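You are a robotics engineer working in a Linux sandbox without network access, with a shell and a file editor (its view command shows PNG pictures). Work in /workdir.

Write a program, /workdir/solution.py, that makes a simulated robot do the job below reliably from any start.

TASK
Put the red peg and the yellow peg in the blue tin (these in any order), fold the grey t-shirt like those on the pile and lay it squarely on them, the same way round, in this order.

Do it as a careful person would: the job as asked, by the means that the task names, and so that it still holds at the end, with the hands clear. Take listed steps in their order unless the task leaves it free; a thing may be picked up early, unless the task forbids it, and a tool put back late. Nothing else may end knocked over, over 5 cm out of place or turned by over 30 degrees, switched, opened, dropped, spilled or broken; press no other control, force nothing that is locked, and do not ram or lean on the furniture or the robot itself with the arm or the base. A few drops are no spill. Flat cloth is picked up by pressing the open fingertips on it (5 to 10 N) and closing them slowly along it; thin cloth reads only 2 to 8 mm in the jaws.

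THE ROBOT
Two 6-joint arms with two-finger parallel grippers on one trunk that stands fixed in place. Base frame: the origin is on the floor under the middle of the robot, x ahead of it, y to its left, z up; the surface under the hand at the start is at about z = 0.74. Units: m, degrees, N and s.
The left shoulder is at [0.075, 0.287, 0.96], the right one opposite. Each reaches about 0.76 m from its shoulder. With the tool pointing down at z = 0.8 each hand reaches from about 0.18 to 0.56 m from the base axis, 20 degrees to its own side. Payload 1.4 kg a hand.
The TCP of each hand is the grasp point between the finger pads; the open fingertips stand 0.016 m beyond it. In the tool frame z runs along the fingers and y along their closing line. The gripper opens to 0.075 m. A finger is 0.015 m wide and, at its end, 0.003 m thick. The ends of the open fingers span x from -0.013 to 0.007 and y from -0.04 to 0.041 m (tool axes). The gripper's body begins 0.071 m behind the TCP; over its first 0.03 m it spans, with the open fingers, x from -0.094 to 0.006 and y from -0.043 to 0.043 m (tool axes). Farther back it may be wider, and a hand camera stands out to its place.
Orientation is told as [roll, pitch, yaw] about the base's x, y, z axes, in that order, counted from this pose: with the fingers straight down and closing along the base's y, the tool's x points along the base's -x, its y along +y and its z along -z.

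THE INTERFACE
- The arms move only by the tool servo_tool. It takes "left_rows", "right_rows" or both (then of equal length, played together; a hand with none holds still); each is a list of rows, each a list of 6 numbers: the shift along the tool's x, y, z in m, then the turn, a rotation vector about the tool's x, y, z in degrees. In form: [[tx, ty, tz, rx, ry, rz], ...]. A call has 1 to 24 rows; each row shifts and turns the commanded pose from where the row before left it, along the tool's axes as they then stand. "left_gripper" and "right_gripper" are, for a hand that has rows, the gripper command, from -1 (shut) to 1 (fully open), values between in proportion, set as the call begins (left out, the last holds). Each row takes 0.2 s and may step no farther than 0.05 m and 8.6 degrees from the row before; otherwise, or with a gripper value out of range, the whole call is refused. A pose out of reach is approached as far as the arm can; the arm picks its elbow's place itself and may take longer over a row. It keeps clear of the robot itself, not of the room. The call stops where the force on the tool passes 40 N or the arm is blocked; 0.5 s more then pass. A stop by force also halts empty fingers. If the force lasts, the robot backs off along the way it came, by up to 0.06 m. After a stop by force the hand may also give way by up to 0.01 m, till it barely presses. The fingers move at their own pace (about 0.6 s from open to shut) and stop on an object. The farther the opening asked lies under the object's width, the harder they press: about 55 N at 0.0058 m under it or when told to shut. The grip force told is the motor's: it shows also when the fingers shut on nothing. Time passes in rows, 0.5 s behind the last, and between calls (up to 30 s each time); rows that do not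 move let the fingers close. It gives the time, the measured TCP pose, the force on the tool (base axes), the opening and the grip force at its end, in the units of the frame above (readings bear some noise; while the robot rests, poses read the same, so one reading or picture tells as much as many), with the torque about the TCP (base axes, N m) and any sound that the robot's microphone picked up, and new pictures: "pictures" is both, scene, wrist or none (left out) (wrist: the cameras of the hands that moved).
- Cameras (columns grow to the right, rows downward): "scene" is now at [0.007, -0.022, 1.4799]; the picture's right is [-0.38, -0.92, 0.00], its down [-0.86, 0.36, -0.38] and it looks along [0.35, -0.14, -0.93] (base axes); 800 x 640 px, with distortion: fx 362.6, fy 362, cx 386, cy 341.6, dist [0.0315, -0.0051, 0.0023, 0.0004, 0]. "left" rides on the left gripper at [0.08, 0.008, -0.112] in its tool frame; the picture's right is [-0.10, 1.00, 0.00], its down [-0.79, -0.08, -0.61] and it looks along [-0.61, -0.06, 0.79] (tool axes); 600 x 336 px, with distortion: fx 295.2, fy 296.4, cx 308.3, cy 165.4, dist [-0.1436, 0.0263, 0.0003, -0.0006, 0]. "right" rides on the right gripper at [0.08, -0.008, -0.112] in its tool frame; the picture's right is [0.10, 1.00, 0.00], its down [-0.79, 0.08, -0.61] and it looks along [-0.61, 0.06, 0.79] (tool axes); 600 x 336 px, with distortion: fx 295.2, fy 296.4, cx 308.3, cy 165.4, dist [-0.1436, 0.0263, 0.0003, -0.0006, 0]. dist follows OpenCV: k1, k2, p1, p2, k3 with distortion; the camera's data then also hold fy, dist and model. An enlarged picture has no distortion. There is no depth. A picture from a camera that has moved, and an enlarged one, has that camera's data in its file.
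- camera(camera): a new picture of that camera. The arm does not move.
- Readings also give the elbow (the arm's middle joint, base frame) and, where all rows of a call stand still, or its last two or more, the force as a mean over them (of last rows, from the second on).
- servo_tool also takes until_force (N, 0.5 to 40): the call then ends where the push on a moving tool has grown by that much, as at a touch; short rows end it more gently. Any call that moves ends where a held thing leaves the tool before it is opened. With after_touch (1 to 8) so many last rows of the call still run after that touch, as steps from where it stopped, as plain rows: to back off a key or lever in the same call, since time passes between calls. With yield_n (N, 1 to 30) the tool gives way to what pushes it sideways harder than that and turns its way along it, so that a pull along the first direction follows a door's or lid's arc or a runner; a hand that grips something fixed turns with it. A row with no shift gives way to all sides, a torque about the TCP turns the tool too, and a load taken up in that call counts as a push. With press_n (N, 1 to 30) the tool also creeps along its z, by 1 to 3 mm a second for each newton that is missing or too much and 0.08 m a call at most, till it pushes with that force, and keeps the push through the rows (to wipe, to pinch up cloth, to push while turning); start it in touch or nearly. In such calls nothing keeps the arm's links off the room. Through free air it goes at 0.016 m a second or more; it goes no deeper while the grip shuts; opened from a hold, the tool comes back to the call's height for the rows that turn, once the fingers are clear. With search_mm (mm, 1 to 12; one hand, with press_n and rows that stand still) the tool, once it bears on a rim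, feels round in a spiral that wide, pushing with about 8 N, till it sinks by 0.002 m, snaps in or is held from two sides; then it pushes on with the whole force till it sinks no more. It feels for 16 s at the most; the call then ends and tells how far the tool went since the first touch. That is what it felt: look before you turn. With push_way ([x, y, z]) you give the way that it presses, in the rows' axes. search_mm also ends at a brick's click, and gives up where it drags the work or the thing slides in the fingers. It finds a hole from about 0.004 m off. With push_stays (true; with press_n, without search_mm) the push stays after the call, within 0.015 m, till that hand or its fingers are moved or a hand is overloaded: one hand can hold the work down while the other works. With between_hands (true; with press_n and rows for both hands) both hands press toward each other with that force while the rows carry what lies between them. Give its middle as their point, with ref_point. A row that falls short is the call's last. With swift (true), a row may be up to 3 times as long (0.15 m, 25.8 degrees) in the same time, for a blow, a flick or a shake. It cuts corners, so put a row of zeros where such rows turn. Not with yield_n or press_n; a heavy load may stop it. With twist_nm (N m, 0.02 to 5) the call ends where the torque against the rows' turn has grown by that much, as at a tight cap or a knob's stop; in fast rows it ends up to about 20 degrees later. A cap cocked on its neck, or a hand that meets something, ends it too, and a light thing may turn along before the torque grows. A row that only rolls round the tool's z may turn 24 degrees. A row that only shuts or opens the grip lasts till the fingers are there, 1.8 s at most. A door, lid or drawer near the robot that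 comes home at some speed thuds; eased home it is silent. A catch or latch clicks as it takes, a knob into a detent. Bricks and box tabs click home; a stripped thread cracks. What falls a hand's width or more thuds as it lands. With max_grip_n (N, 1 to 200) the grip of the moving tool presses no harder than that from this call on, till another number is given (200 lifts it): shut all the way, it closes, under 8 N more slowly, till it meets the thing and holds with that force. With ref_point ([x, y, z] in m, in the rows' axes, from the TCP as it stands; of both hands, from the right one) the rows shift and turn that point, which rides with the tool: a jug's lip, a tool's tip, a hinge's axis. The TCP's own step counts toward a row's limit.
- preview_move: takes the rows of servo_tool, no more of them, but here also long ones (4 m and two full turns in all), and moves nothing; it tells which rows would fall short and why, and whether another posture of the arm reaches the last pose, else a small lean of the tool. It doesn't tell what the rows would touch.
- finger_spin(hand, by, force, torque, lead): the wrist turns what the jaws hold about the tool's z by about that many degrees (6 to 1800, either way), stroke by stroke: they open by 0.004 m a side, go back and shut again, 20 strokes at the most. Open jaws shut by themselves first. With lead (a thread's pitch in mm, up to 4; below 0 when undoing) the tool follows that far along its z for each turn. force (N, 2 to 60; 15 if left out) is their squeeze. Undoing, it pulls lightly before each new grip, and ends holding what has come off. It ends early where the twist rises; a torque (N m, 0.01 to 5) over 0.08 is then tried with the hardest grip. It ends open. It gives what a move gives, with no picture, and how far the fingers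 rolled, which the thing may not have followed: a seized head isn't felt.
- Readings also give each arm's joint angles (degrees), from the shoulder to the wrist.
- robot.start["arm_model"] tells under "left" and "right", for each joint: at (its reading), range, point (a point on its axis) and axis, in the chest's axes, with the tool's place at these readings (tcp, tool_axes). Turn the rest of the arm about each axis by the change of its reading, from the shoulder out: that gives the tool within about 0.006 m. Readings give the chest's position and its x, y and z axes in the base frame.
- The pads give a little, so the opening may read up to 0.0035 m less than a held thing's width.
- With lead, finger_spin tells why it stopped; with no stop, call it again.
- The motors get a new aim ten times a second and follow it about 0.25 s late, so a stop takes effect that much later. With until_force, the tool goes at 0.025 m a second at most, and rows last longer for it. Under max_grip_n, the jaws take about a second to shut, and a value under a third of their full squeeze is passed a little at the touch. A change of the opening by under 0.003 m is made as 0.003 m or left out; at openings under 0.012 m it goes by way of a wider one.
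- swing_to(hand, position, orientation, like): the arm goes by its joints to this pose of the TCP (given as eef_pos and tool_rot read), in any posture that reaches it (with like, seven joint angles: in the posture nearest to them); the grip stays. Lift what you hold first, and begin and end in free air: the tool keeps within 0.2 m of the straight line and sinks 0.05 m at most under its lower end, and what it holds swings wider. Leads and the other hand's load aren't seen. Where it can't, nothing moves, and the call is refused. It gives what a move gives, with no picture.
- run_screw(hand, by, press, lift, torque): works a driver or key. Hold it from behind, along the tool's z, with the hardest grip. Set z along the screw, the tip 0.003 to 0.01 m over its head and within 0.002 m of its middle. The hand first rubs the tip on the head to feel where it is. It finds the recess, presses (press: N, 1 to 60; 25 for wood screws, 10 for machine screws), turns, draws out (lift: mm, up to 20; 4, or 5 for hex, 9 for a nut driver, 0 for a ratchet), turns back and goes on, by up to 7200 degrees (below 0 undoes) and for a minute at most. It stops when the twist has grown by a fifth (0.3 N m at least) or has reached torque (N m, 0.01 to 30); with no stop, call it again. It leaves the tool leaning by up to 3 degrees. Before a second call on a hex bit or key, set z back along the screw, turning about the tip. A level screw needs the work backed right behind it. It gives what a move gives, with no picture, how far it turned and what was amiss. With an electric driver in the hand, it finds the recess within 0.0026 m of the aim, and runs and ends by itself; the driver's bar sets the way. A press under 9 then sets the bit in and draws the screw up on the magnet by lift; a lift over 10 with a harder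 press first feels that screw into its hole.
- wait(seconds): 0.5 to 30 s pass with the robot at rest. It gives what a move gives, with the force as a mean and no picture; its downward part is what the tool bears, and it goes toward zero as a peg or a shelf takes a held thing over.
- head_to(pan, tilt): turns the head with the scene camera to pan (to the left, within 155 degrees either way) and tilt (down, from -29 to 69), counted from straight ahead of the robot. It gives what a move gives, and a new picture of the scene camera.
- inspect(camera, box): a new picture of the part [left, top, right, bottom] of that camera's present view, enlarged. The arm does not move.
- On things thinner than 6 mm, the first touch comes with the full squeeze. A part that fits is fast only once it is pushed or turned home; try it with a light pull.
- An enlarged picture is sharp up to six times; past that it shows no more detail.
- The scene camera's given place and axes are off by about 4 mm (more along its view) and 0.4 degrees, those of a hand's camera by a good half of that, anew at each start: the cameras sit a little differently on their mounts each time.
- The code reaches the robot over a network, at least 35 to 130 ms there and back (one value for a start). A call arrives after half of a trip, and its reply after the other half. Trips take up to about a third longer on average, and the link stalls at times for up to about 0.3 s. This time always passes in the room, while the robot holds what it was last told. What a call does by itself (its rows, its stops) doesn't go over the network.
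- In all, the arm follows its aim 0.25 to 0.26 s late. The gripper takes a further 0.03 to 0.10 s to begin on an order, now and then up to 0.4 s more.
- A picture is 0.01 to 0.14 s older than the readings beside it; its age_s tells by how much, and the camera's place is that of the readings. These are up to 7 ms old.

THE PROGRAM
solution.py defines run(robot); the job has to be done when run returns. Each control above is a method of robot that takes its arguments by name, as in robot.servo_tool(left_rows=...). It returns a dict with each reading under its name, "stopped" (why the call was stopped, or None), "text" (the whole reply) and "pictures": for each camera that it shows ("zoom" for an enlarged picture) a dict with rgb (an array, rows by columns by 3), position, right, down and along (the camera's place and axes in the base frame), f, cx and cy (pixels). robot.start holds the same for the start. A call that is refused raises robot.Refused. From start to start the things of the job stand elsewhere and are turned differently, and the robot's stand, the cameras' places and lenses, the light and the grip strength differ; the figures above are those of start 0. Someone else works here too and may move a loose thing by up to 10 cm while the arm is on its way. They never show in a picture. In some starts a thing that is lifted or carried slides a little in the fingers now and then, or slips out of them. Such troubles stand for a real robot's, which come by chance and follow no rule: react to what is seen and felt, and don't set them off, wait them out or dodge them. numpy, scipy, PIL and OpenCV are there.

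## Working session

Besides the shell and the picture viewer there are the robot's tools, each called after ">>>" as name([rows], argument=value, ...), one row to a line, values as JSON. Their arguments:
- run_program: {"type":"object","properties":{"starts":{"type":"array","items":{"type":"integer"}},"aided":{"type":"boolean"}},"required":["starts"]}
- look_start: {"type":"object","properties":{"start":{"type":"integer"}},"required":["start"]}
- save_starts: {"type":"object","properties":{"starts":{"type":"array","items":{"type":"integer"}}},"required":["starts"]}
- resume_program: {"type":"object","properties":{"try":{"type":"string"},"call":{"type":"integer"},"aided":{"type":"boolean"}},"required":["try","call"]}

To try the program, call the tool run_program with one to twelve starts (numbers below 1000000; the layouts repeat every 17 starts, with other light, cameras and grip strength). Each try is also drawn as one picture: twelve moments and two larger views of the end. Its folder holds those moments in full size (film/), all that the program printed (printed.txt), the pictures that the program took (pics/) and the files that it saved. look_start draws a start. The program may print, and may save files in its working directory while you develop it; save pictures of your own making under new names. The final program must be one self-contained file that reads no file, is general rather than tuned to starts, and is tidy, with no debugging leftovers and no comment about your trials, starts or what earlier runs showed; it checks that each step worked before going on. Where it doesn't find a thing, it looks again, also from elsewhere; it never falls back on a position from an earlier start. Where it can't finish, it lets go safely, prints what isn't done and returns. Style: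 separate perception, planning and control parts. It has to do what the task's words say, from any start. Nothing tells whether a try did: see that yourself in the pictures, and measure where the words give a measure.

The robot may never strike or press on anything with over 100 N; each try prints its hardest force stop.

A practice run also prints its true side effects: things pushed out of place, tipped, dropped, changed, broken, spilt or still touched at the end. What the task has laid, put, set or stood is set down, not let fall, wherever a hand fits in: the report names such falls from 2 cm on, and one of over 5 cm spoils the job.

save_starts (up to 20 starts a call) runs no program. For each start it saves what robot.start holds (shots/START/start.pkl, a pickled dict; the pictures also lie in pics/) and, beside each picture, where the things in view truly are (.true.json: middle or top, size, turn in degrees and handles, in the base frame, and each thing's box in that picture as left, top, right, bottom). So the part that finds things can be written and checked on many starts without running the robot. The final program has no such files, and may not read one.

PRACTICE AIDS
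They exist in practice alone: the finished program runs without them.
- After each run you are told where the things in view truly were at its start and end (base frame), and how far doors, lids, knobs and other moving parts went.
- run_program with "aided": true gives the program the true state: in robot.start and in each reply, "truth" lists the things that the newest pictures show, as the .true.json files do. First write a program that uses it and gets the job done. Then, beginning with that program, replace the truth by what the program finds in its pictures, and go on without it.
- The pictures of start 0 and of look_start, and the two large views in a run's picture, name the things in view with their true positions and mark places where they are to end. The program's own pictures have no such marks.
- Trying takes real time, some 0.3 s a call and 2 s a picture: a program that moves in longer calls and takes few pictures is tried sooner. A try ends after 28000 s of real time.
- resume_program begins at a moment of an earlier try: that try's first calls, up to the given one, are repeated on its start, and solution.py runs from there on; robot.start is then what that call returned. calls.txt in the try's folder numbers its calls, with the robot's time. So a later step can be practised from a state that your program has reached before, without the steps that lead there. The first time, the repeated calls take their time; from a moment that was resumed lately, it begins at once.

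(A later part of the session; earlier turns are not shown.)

View /workdir/tmp/a.png

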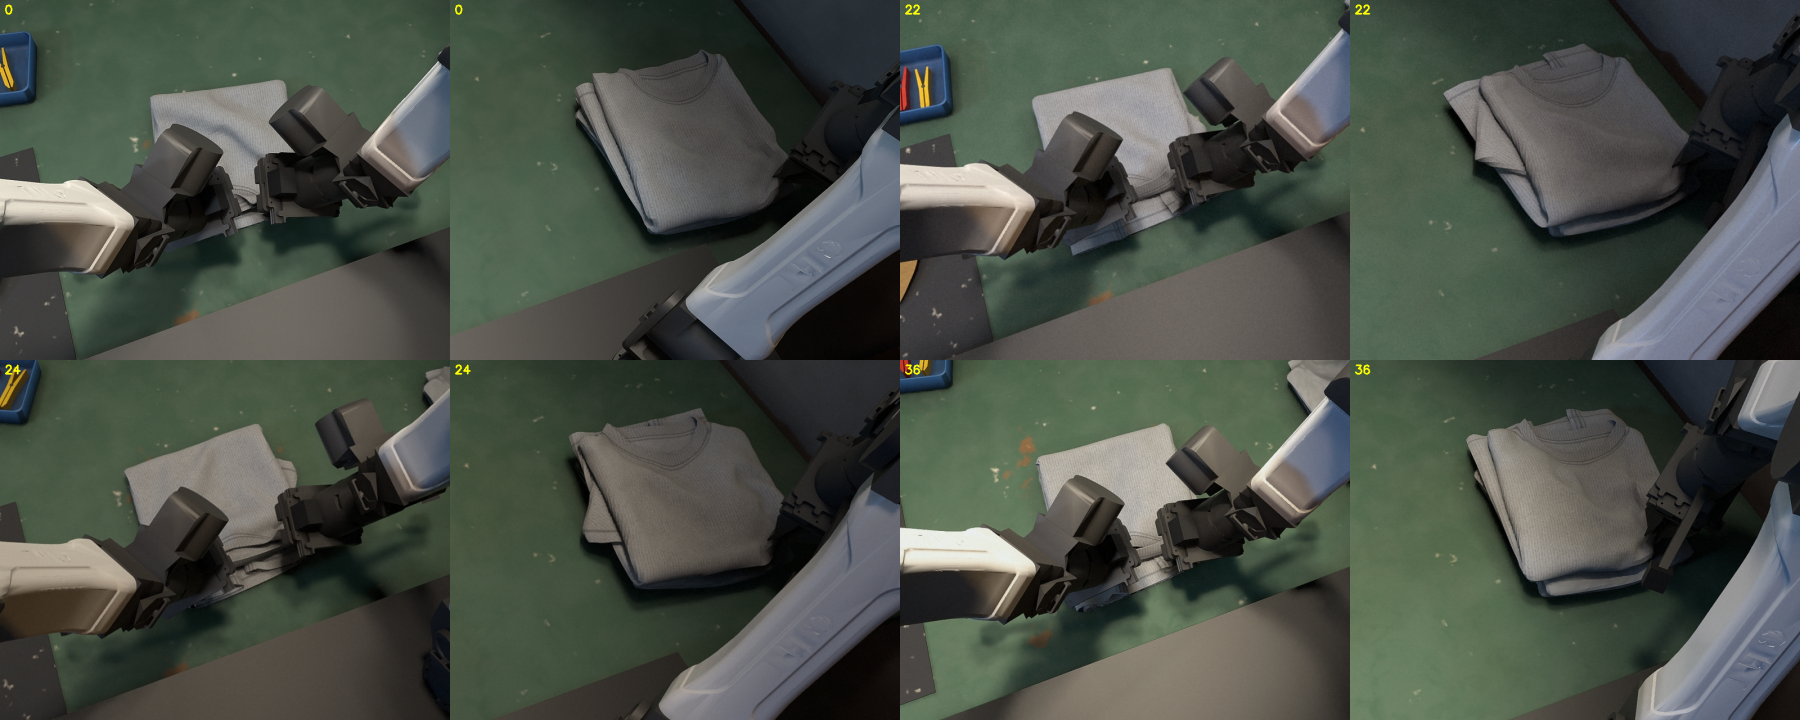

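```bash
cd /workdir && wc -l src/*.py && cat src/1_base.py
```

```text
  193 src/1_base.py
  475 src/2_see.py
  450 src/3_plan.py
  187 src/4_act.py
  311 src/5_job.py
 1616 total
"""Put two pegs in a tin, fold a t-shirt like those on a pile and lay it on the pile.

The shirt lies face down with its collar away from the robot. Its sides are folded in and its
shoulders are folded over onto its hem, which leaves it face up. It is then turned round on the
table, slid beside the pile and drawn onto the pile by one corner.

Lengths are in m, angles in degrees and forces in N. A garment's own frame has u towards the
collar and v to the left of that.
"""
import re
from contextlib import suppress
from dataclasses import dataclass

import cv2
import numpy as np
from scipy import ndimage
from scipy.optimize import least_squares
from scipy.spatial.transform import Rotation

# ======================================================================================
# The things and the robot
# ======================================================================================

TABLE = 0.74
LAYER = 0.003                              # one thickness of the shirt
PEG_SIZE = np.array([0.076, 0.02, 0.016])
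TIN_INSIDE = np.array([0.104, 0.094])
TIN_WALL, TIN_FLOOR, TIN_RIM = 0.003, 0.744, 0.775
FOLDED_SIZE = np.array([0.244, 0.215])
PILE_TOP = 0.781
# The left half of the flat shirt, from the hem's corner round the sleeve to the collar.
HALF_SHIRT = np.array([(0, 0.182), (0.288, 0.182), (0.276, 0.216), (0.376, 0.279),
                       (0.386, 0.273), (0.444, 0.169), (0.481, 0.073), (0.495, 0.057),
                       (0.481, 0.03), (0.477, 0)])
SHIRT_LENGTH = HALF_SHIRT[:, 0].max()
NECK = HALF_SHIRT[-1, 0]

SIDE = {"left": 1, "right": -1}
OTHER = {"left": "right", "right": "left"}
SHOULDER = {hand: np.array([0.06, 0.3 * side, 0.96]) for hand, side in SIDE.items()}
PLATE_FRONT, PLATE_TOP, PLATE_HALF_WIDTH = 0.165, 0.877, 0.49    # the space kept round the arms' plate
FULL_OPENING = 0.075
FINGERTIP = np.array([-0.003, 0, 0.016])   # in the tool frame
TOOL_DOWN = np.diag([-1.0, 1.0, -1.0])


class Setback(Exception):
    """A step did not work."""


class Slip(Setback):
    """Cloth has slipped out of a hand."""


# ======================================================================================
# Geometry
# ======================================================================================

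def wrap(angle, period=360):
    return (angle + period / 2) % period - period / 2


def heading(vector):
    return float(np.degrees(np.arctan2(vector[1], vector[0])))


def direction(angle):
    return np.array([np.cos(np.radians(angle)), np.sin(np.radians(angle))])


def distance(a, b):
    """Distance between two points, seen from above."""
    return float(np.hypot(a[0] - b[0], a[1] - b[1]))


def at_height(points, z):
    points = np.asarray(points, float)[..., :2]
    return np.concatenate([points, np.full(points.shape[:-1] + (1,), z)], axis=-1)


def signed_distance(polygon, points):
    """Distances of points from a polygon's outline, negative inside it."""
    edges = np.roll(polygon, -1, axis=0) - polygon
    spokes = np.reshape(points, (-1, 1, 2)) - polygon
    along = np.clip((spokes * edges).sum(-1) / ((edges ** 2).sum(-1) + 1e-18), 0, 1)
    gaps = np.linalg.norm(spokes - along[..., None] * edges, axis=-1).min(axis=1)
    straddles = (spokes[..., 1] < 0) != (spokes[..., 1] < edges[:, 1])
    leftward = edges[:, 0] * spokes[..., 1] > edges[:, 1] * spokes[..., 0]
    inside = (straddles & (leftward == (edges[:, 1] > 0))).sum(axis=1) % 2 == 1
    return np.where(inside, -gaps, gaps)


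def along_sides(polygon, spacing=0.003):
    """Points all round a polygon."""
    return np.vstack([np.linspace(a, b, 1 + int(distance(a, b) / spacing), endpoint=False)
                      for a, b in zip(polygon, np.roll(polygon, -1, axis=0))])


def robust_fit(misfit, guess, spread, scales):
    """Parameters within about spread of guess that make most of misfit's values small."""
    guess, spread = np.asarray(guess, float), np.asarray(spread, float)
    step = np.zeros(len(guess))
    for scale in scales:
        def residuals(step):
            errors = misfit(guess + step * spread) / scale
            return np.r_[0.6 * np.sign(errors) * np.sqrt(np.log1p(errors ** 2)), step]
        step = least_squares(residuals, step, xtol=1e-4, ftol=1e-4, max_nfev=40).x
    return guess + step * spread


@dataclass(frozen=True)
class Frame:
    """A place and a direction on the table."""
    origin: np.ndarray
    yaw: float

    @property
    def axes(self):
        return np.array([direction(self.yaw), direction(self.yaw + 90)])

    def to_base(self, points):
        return self.origin + np.asarray(points, float) @ self.axes

    def to_own(self, points):
        return (np.asarray(points, float)[..., :2] - self.origin) @ self.axes.T


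@dataclass(frozen=True)
class Box(Frame):
    """A rectangle on the table, with its origin in the middle."""
    size: np.ndarray

    def corner(self, signs):
        return self.to_base(np.multiply(signs, self.size) / 2)

    @property
    def polygon(self):
        return self.corner([(1, 1), (-1, 1), (-1, -1), (1, -1)])


def tool_axes(yaw, tilt=0.0, roll=0.0):
    """The tool's axes. Tilt points the fingers along yaw, roll points them to the left of it."""
    angles = np.stack(np.broadcast_arrays(roll, np.negative(tilt), yaw), axis=-1)
    return Rotation.from_euler("xyz", angles, degrees=True).as_matrix() @ TOOL_DOWN


def tip_offset(axes):
    """From the TCP to the middle of the fingertips, at the height of their lower edge."""
    return axes @ FINGERTIP - 0.01 * np.abs(axes[..., 2, :1]) * [0, 0, 1]


@dataclass(frozen=True)
class Pose:
    """Where a hand's fingertips are and how its tool is turned."""
    tip: np.ndarray
    axes: np.ndarray

    @property
    def tcp(self):
        return self.tip - tip_offset(self.axes)

    @property
    def angles(self):
        """Yaw, tilt and roll."""
        roll, pitch, yaw = Rotation.from_matrix(self.axes @ TOOL_DOWN).as_euler("xyz", degrees=True)
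        return np.array([yaw, -pitch, roll])

    def shifted(self, shift):
        return Pose(self.tip + shift, self.axes)

    def raised(self, height):
        return self.shifted([0, 0, height])

    def turn_to(self, other):
        """The rotation vector, about the tool's axes, that gives the other pose's axes."""
        return Rotation.from_matrix(self.axes.T @ other.axes).as_rotvec(degrees=True)

    def towards(self, other, share):
        turn = Rotation.from_rotvec(self.turn_to(other) * share, degrees=True).as_matrix()
        return Pose(self.tip + (other.tip - self.tip) * share, self.axes @ turn)


def shirt_polygon(folds):
    """The shirt's outline; folds tells, for each side that is folded in, how wide it is at hem and shoulder."""
    def half(fold):
        if fold is None:
            return HALF_SHIRT
        shoulder = np.interp(fold[1], HALF_SHIRT[:3:-1, 1], HALF_SHIRT[:3:-1, 0])
        return np.vstack([(0, fold[0]), (shoulder, fold[1]), HALF_SHIRT[6:]])

    return np.vstack([half(folds.get("left")), half(folds.get("right"))[-2::-1] * [1, -1]])
```

```bash
cd /workdir && cat src/2_see.py
```

```text
# ======================================================================================
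# Perception
# ======================================================================================

def disc(radius):
    size = 2 * max(1, int(round(radius))) + 1
    return cv2.getStructuringElement(cv2.MORPH_ELLIPSE, (size, size))


def opened(mask, radius):
    return cv2.morphologyEx(mask.astype(np.uint8), cv2.MORPH_OPEN, disc(radius)) > 0


def closed(mask, radius):
    return cv2.morphologyEx(mask.astype(np.uint8), cv2.MORPH_CLOSE, disc(radius)) > 0


def grown(mask, radius):
    return cv2.dilate(mask.astype(np.uint8), disc(radius)) > 0


def contours(mask, least=30):
    """The outer contours of a mask's patches of at least so many pixels, largest first."""
    found, _ = cv2.findContours(mask.astype(np.uint8), cv2.RETR_EXTERNAL, cv2.CHAIN_APPROX_NONE)
    found = sorted(found, key=cv2.contourArea, reverse=True)
    return [contour[:, 0] for contour in found if cv2.contourArea(contour) >= least]


def enclosing_box(points):
    """The smallest rectangle round points, with its u along the longer side."""
    centre, size, angle = cv2.minAreaRect(np.float32(points * 1000))
    yaw = angle if size[0] >= size[1] else angle + 90
    return Box(np.array(centre) / 1000, wrap(yaw, 180), np.sort(size)[::-1] / 1000)


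class Picture:
    """A camera's picture, with its geometry and with the colours that tell the things apart.

    Colours are ratios between channels and are counted from the green table's, so they hold
    in shadow and under a colour cast.
    """

    def __init__(self, data):
        self.position = np.array(data["position"], float)
        self.axes = np.array([data["right"], data["down"], data["along"]], float)
        self.focal = np.array([data["f"], data.get("fy", data["f"])], float)
        self.centre = np.array([data["cx"], data["cy"]], float)
        self.lens = np.array(data.get("dist", np.zeros(5)), float)
        smooth = cv2.GaussianBlur(np.float32(data["rgb"]), (0, 0), 1.0)
        red, green, blue = np.moveaxis(np.log(smooth + 6), -1, 0)
        self.shape, self.brightness = red.shape, red
        greenness = green - (red + blue) / 2
        sample = (greenness > 0.15) & (greenness < 0.35) & (red < green)
        if not sample.any():
            sample = np.ones(self.shape, bool)
        greenness, reddish, yellowish = (channel - np.median(channel[sample])
                                         for channel in (greenness, red - green, green - blue))
        self.table = opened((greenness > -0.11) & (reddish < 0.25), 1)
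        self.masks = {"red": (reddish > 0.55) & (reddish - 1.3 * yellowish > 0.55),
                      "yellow": (yellowish > 0.3) & (reddish > 0.12) & (greenness > 0.02),
                      "orange": (reddish > 0.33) & (yellowish > 0.03),
                      "blue": (reddish + yellowish < -0.33) & (reddish < 0.03)}

    def project(self, points):
        local = (np.asarray(points, float) - self.position) @ self.axes.T
        x, y = np.moveaxis(local[..., :2] / np.maximum(local[..., 2:], 1e-3), -1, 0)
        k1, k2, p1, p2, k3 = self.lens
        r2 = np.minimum(x * x + y * y, 3)
        gain = 1 + r2 * (k1 + r2 * (k2 + r2 * k3))
        bent = [x * gain + 2 * p1 * x * y + p2 * (r2 + 2 * x * x),
                y * gain + 2 * p2 * x * y + p1 * (r2 + 2 * y * y)]
        return np.stack(bent, axis=-1) * self.focal + self.centre

    def rays(self, pixels):
        flat = (np.reshape(pixels, (-1, 1, 2)) - self.centre) / self.focal
        return at_height(cv2.undistortPoints(flat, np.eye(3), self.lens)[:, 0], 1) @ self.axes

    def on_level(self, pixels, z):
        """Where the pixels' rays meet the level z."""
        rays = self.rays(pixels)
        reach = (z - self.position[2]) / np.minimum(rays[:, 2:], -0.02)
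        return self.position[:2] + rays[:, :2] * reach

    def pixels_per_metre(self, point):
        return self.focal[0] / max((point - self.position) @ self.axes[2], 0.05)

    def sample(self, image, points):
        """An image's values at the pixels of points; zero outside the picture."""
        rows_columns = self.project(points)[:, ::-1].T
        return ndimage.map_coordinates(np.float32(image), rows_columns, order=1)

    def filled(self, pixels):
        mask = np.zeros(self.shape, np.uint8)
        cv2.fillPoly(mask, [np.int32(pixels)], 1)
        return mask > 0

    def table_top(self):
        """The part of the picture that the table spans, with what lies on it."""
        patches = contours(opened(self.table, 3), least=0.01 * self.table.size)
        if not patches:
            return np.zeros(self.shape, bool)
        return self.filled(cv2.convexHull(np.vstack(patches)))

    def without_border(self, mask, width=4):
        inner = np.zeros(self.shape, bool)
        inner[width:-width, width:-width] = True
        return mask & inner


# ---------------------------------------------------------------------------- pegs and tin

def find_peg(picture, colour, ground=TABLE):
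    """The peg of that colour, taken to lie at that height."""
    mask = opened(closed(picture.masks[colour] & picture.table_top(), 2), 1)
    boxes = [enclosing_box(picture.on_level(contour, ground + PEG_SIZE[2] / 2)) for contour in contours(mask)]
    pegs = [box for box in boxes if 0.055 < box.size[0] < 0.125 and 0.008 < box.size[1] < 0.05]
    return min(pegs, key=lambda box: abs(box.size[0] - PEG_SIZE[0]), default=None)


def tin_shell(tin):
    """Points round the tin's foot and rim."""
    half = TIN_INSIDE / 2 + TIN_WALL
    corner = half - [(0, 0.008), (0.0024, 0.0024), (0.008, 0)]
    ring = tin.to_base(np.vstack([corner * signs for signs in ((1, 1), (1, -1), (-1, 1), (-1, -1))]))
    return np.vstack([at_height(ring, TABLE), at_height(ring, TIN_RIM)])


def silhouette(picture, points):
    pixels = picture.project(points)
    return pixels[cv2.convexHull(np.float32(pixels), returnPoints=False)[:, 0]]


def convex_part(pixels):
    """Those of a patch's border pixels that lie on its convex hull."""
    hull = np.float64(cv2.convexHull(pixels)[:, 0])
    return pixels[signed_distance(hull, pixels) > -2]


def find_tin(picture):
    """The inside of the blue tin, from a picture of the scene camera."""
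    best, best_share = None, 0.55
    for contour in contours(closed(opened(picture.masks["blue"], 1), 2), least=150):
        rough = enclosing_box(picture.on_level(contour, (TABLE + TIN_RIM) / 2))
        if not 0.08 < rough.size[1] <= rough.size[0] < 0.19:
            continue
        edge = convex_part(contour)
        edge = edge[::max(1, len(edge) // 100)]
        unit = picture.pixels_per_metre(at_height(rough.origin, TABLE))

        def misfit(place):
            shell = tin_shell(Frame(place[:2], place[2]))
            return signed_distance(silhouette(picture, shell), edge) / unit

        for yaw in (-65, -20, 25, 70):
            place = robust_fit(misfit, [*rough.origin, yaw], [0.02, 0.02, 30], (0.006, 0.002))
            share = np.mean(np.exp(-(misfit(place) / 0.003) ** 2))
            if share > best_share:
                best, best_share = Box(place[:2], wrap(place[2], 180), TIN_INSIDE), share
    return best


def peg_is_in_tin(picture, colour, tin):
    """Whether the peg shows within the tin's rim, and nowhere across it."""
    rim = picture.project(at_height(tin.polygon, TIN_RIM))
    unit = picture.pixels_per_metre(at_height(tin.origin, TIN_RIM))
    pixels = np.argwhere(opened(picture.masks[colour], 1))[:, ::-1]
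    if not len(pixels):
        return False
    gaps = signed_distance(rim, pixels) / unit
    inside, across = np.sum(gaps < 0), np.sum((gaps > 0.004) & (gaps < 0.04))
    return inside / unit ** 2 > 1e-4 and across < 0.03 * inside


# ---------------------------------------------------------------------------- cloth

@dataclass(frozen=True)
class Outline:
    """A patch of cloth: all of its contour, and the points of it that border on bare table."""
    contour: np.ndarray
    edge: np.ndarray
    z: float

    @property
    def area(self):
        return cv2.contourArea(np.float32(self.contour))

    @property
    def middle(self):
        moments = cv2.moments(np.float32(self.contour))
        return np.array([moments["m10"], moments["m01"]]) / moments["m00"]

    def extreme(self, way):
        """The point that lies farthest that way."""
        reach = self.contour @ way
        return self.contour[reach > reach.max() - 0.002].mean(axis=0)


def cloth_outlines(picture, z, least_area=0.012, least_on_table=0.4):
    """The light patches on the table that are large enough for a garment."""
    unit = picture.pixels_per_metre(np.array([0.45, -0.2, TABLE]))
    top = picture.table_top()
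    weight = np.float32(picture.table)
    blur = (int(0.3 * unit) | 1,) * 2
    table_brightness = cv2.blur(picture.brightness * weight, blur) / (cv2.blur(weight, blur) + 1e-6)
    dark = opened(~picture.table & (picture.brightness < table_brightness), 0.012 * unit)
    coloured = grown(opened(np.any(list(picture.masks.values()), axis=0), 0.002 * unit), 2)
    cloth = opened(top & ~picture.table & ~grown(dark, 2) & ~coloured, 0.004 * unit)
    bordering = picture.without_border(grown(picture.table, 2) & ~grown(~top, 0.004 * unit))
    outlines = []
    for contour in contours(cloth, least=least_area * unit ** 2):
        contour = contour[::max(1, int(0.003 * unit))]
        points = picture.on_level(contour, z)
        on_table = bordering[contour[:, 1], contour[:, 0]]
        if on_table.mean() > least_on_table:
            outlines.append(Outline(points, points[on_table], z))
    return outlines


def cloth_edges(picture, z):
    """The points where cloth borders on bare table, also where the arms cut it up in the picture."""
    return np.vstack([np.zeros((0, 2))] + [outline.edge for outline in cloth_outlines(picture, z, 0.001, 0.05)])


def outline_near(picture, places, z):
    """The patch of cloth that lies nearest to one of these places."""
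    def gap(outline):
        return np.linalg.norm(outline.middle - np.reshape(places, (-1, 2)), axis=1).min()

    outlines = [outline for outline in cloth_outlines(picture, z)
                if signed_distance(outline.contour, places).min() < 0.05]
    return min(outlines, key=gap, default=None)


def share_on(polygon, points):
    """The share of points that lie on the polygon's outline."""
    return np.mean(np.abs(signed_distance(polygon, points)) < 0.007)


EDGE_SCALES = (0.03, 0.01, 0.003)


def find_flat_shirt(picture):
    """The frame at the middle of the flat shirt's hem, and the shirt's outline."""
    polygon = shirt_polygon({})
    for outline in cloth_outlines(picture, TABLE + LAYER):
        if outline.area < 0.12:
            continue
        place = robust_fit(
            lambda p: signed_distance(polygon, Frame(p[:2], p[2]).to_own(outline.edge)),
            [*(outline.middle - [SHIRT_LENGTH / 2, 0]), 0], [0.1, 0.1, 30], EDGE_SCALES)
        shirt = Frame(place[:2], place[2])
        if share_on(polygon, shirt.to_own(outline.edge)) > 0.5:
            whole = shirt.to_base(along_sides(polygon))     # the arms' plate may hide the hem
            hidden = whole[np.linalg.norm(whole[:, None] - outline.edge, axis=-1).min(axis=1) > 0.012]
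            return shirt, Outline(outline.contour, np.vstack([outline.edge, hidden]), outline.z)
    return None


def find_half_folded_shirt(picture, expected):
    """The shirt's frame, its outline, and the v of its left fold at hem and shoulder."""
    outline = outline_near(picture, expected.to_base([SHIRT_LENGTH / 2, 0]), TABLE + LAYER)
    if outline is None:
        return None
    fold = FOLDED_SIZE[1] / 2
    place = robust_fit(
        lambda p: signed_distance(shirt_polygon({"left": p[3:]}), Frame(p[:2], p[2]).to_own(outline.edge)),
        [*expected.origin, expected.yaw, fold, fold], [0.05, 0.05, 15, 0.02, 0.02], EDGE_SCALES)
    shirt, left_fold = Frame(place[:2], place[2]), place[3:]
    if share_on(shirt_polygon({"left": left_fold}), shirt.to_own(outline.edge)) < 0.4:
        return None
    return shirt, outline, left_fold


def find_lifted_shirt(picture, expected, side, folds):
    """The shirt's frame while the hands hold up that side of it."""
    polygon, points = shirt_polygon(folds), cloth_edges(picture, TABLE + LAYER)
    own = expected.to_own(points)
    points = points[(SIDE[side] * own[:, 1] < 0.09) & (np.abs(signed_distance(polygon, own)) < 0.06)]
    if len(points) < 60:
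        return None
    place = robust_fit(lambda p: signed_distance(polygon, Frame(p[:2], p[2]).to_own(points)),
                       [*expected.origin, expected.yaw], [0.03, 0.03, 6], EDGE_SCALES)
    shirt = Frame(place[:2], place[2])
    return shirt if share_on(polygon, shirt.to_own(points)) > 0.5 else None


def find_held_fold(picture, expected, side, folds):
    """The shirt's frame and how wide that side is at hem and shoulder, while the hands still hold it."""
    points = cloth_edges(picture, TABLE + 2 * LAYER)
    points = points[np.abs(signed_distance(shirt_polygon(folds), expected.to_own(points))) < 0.04]
    if len(points) < 60:
        return None

    def misfit(p):
        return signed_distance(shirt_polygon({**folds, side: p[3:]}), Frame(p[:2], p[2]).to_own(points))

    place = robust_fit(misfit, [*expected.origin, expected.yaw, *folds[side]], [0.005, 0.005, 1, 0.02, 0.02], EDGE_SCALES[1:])
    return (Frame(place[:2], place[2]), place[3:]) if np.mean(np.abs(misfit(place)) < 0.007) > 0.5 else None


def fit_box(outline, expected):
    """The rectangle along an outline; of its ways round, the one nearest the expected."""
    rough = enclosing_box(outline.contour)
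    period = 180 if expected.size[0] > 1.5 * expected.size[1] else 90
    yaw = expected.yaw + wrap(rough.yaw - expected.yaw, period)
    place = robust_fit(
        lambda p: signed_distance(Box(p[:2], p[2], p[3:]).polygon, outline.edge),
        [*outline.middle, yaw, *expected.size], [0.05, 0.05, 20, 0.03, 0.03], (0.03, 0.012, 0.005))
    return Box(place[:2], place[2], place[3:])


def find_bundle(picture, before, expected, z):
    """The rectangle and the outline of the folded shirt, between where it was and where it was sent."""
    outline = outline_near(picture, np.linspace(before.origin, expected.origin, 5), z)
    if outline is None or len(outline.edge) < 0.7 * len(outline.contour):
        return None
    return fit_box(outline, expected), outline


def find_pile(picture, shirt_at):
    """The rectangle and the outline of the pile, which is apart from the shirt being folded."""
    piles = []
    for outline in cloth_outlines(picture, PILE_TOP - 0.008):
        if signed_distance(outline.contour, shirt_at)[0] < 0:
            continue
        box = fit_box(outline, Box(outline.middle, 0, FOLDED_SIZE))
        if np.abs(box.size - FOLDED_SIZE).max() < 0.035 and share_on(box.polygon, outline.edge) > 0.5:
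            middle = box.to_base([(FOLDED_SIZE[0] - box.size[0]) / 3, 0])   # its collar end slopes away
            piles.append((Box(middle, box.yaw, FOLDED_SIZE), outline))
    return min(piles, key=lambda pile: distance(pile[0].origin, shirt_at), default=None)


def find_hem(picture, expected):
    """The frame at the middle of a strip's near end; the hands may hide the rest of the strip."""
    points = cloth_edges(picture, TABLE + 2 * LAYER)
    points = points[(np.abs(expected.to_own(points) - [0.03, 0]) < [0.13, 0.16]).all(axis=1)]
    if len(points) < 40:
        return None

    def misfit(place):
        end = np.array([(0, 0.5), (0, -0.5), (1, -0.5), (1, 0.5)]) * [1, place[3]]
        return signed_distance(end, Frame(place[:2], place[2]).to_own(points))

    nearest = expected.to_base([np.percentile(expected.to_own(points)[:, 0], 15), 0])
    place = robust_fit(misfit, [*nearest, expected.yaw, 0.2], [0.03, 0.03, 6, 0.03], (0.02, 0.006))
    return Frame(place[:2], place[2]) if np.mean(np.abs(misfit(place)) < 0.01) > 0.5 else None


# ---------------------------------------------------------------------------- from a hand

# Where a hand's own fingers show in its camera, as shares of the picture's width and height.
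FINGERS_IN_VIEW = np.array([(0.41, 0.33), (0.625, 0.33), (0.83, 0.74), (0.83, 1), (0.2, 1), (0.2, 0.74)])
SHUT_FINGERS_IN_VIEW = np.array([(0.47, 0.35), (0.565, 0.35), (0.71, 0.76), (0.72, 1), (0.31, 1), (0.32, 0.76)])


def seen_from(error, tip, points):
    """Points as the readings place them for a hand that is off by error (shift, then turn)."""
    turn = Rotation.from_rotvec(error[3:], degrees=True).as_matrix()
    return (points - tip - error[:3]) @ turn + tip


def hand_error(picture, tip, outline, radius):
    """How far a hand's fingertips truly lie from tip, by where its camera shows an outline."""
    near = np.linalg.norm(outline.edge - tip[:2], axis=1) < radius
    points = at_height(outline.edge[near], outline.z)
    table = np.uint8(closed(picture.table, 2))
    gaps = cv2.distanceTransform(table, cv2.DIST_L2, 5) - cv2.distanceTransform(1 - table, cv2.DIST_L2, 5)
    gaps = cv2.GaussianBlur(gaps, (0, 0), 1.5)
    in_view = picture.without_border(~picture.filled(FINGERS_IN_VIEW * picture.shape[::-1]), 12)
    points = points[picture.sample(in_view, points) > 0.5]
    if len(points) < 12:
        return None

    def misfit(error):
        pixels = picture.project(seen_from(error, tip, points))
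        return ndimage.map_coordinates(gaps, pixels[:, ::-1].T, order=1, mode="nearest")

    error = robust_fit(misfit, np.zeros(6), [0.008] * 3 + [3.5] * 3, (50, 20, 10, 5, 2.5))
    trusted = np.mean(np.abs(misfit(error)) < 4) > 0.4 and np.abs(error[:3]).max() < 0.03
    return error[:3] if trusted else None


def tin_from_hand(picture, tip, expected):
    """The tin, placed as the readings of the hand whose camera shows it would place it."""
    blue = closed(opened(picture.masks["blue"], 1), 2)
    hidden = (grown(picture.masks["red"] | picture.masks["yellow"], 3)
              | picture.filled(SHUT_FINGERS_IN_VIEW * picture.shape[::-1]))
    parts = contours(blue & picture.table_top(), least=150)
    if not parts:
        return None
    edge = convex_part(np.vstack(parts))
    rough = picture.on_level((edge.min(axis=0) + edge.max(axis=0)) / 2, (TABLE + TIN_RIM) / 2)[0]
    edge = edge[picture.without_border(~hidden)[edge[:, 1], edge[:, 0]]]
    if len(edge) < 40:
        return None
    edge = edge[::max(1, len(edge) // 150)]

    def misfit(place):
        shell = seen_from(np.r_[0, 0, place[3:], 0], tip, tin_shell(Frame(place[:2], place[2])))
        return signed_distance(silhouette(picture, shell), edge)

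    best, best_share = None, 0.5
    for guess in (expected.origin, rough):
        place = robust_fit(misfit, [*guess, expected.yaw, 0, 0, 0],
                           [0.03, 0.03, 10, 0.006, 3, 3], (20, 6, 2))
        share = np.mean(np.abs(misfit(place)) < 2.5)
        if share > best_share:
            best, best_share = Box(place[:2], place[2], TIN_INSIDE), share + 0.1
    return best


def peg_in_hand(picture, colour, middle, along):
    """How far the held peg's middle lies from that point, along the peg; None if not seen."""
    parts = contours(closed(opened(picture.masks[colour], 1), 3), least=100)
    if not parts:
        return None
    across = np.cross(along, picture.position - middle)
    normal = np.cross(across, along)
    rays = picture.rays(np.vstack(parts))
    points = picture.position + rays * ((middle - picture.position) @ normal / (rays @ normal))[:, None]
    points = points[np.abs((points - middle) @ across) < 0.02 * np.linalg.norm(across)]
    if not len(points):
        return None
    ends = np.percentile((points - middle) @ along, [1, 99])
    return float(ends.mean()) if abs(ends[1] - ends[0] - PEG_SIZE[0]) < 0.035 else None


class Eyes:
    """Takes the scene camera's pictures, and looks again when a thing is not found."""

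    HEAD_POSES = ((-20, 62), (0, 55), (-40, 55))

    def __init__(self, robot):
        self.robot = robot
        self.head = None
        self.overview = None

    def whole(self, head=HEAD_POSES[0]):
        if head == self.head:
            reply = self.robot.camera(camera="scene")
        else:
            reply = self.robot.head_to(pan=head[0], tilt=head[1])
        self.head, self.overview = head, Picture(reply["pictures"]["scene"])
        return self.overview

    def close_up(self, place, radius):
        if self.head != self.HEAD_POSES[0]:
            self.whole()
        ring = at_height([place[:2] + radius * direction(a) for a in range(0, 360, 30)], TABLE)
        pixels = self.overview.project(ring)
        limit = np.array(self.overview.shape[::-1])
        low = np.clip(pixels.min(axis=0), 0, limit - 60)
        high = np.clip(pixels.max(axis=0), low + 60, limit)
        reply = self.robot.inspect(camera="scene", box=[int(x) for x in (*low, *high)])
        return Picture(reply["pictures"]["zoom"])

    def glance(self, finder, place, radius):
        """What finder makes of a single picture, taken while the hands hold something."""
        return finder(self.close_up(place, radius))

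    def pictures(self, place, radius):
        if place is not None:
            yield self.close_up(place, radius)
        for head in self.HEAD_POSES:
            yield self.whole(head)

    def find(self, name, finder, place=None, radius=0.35):
        """What finder makes of the first picture that shows the thing."""
        for picture in self.pictures(place, radius):
            found = finder(picture)
            if found is not None:
                return found
        raise Setback(f"the {name} was not found")
```

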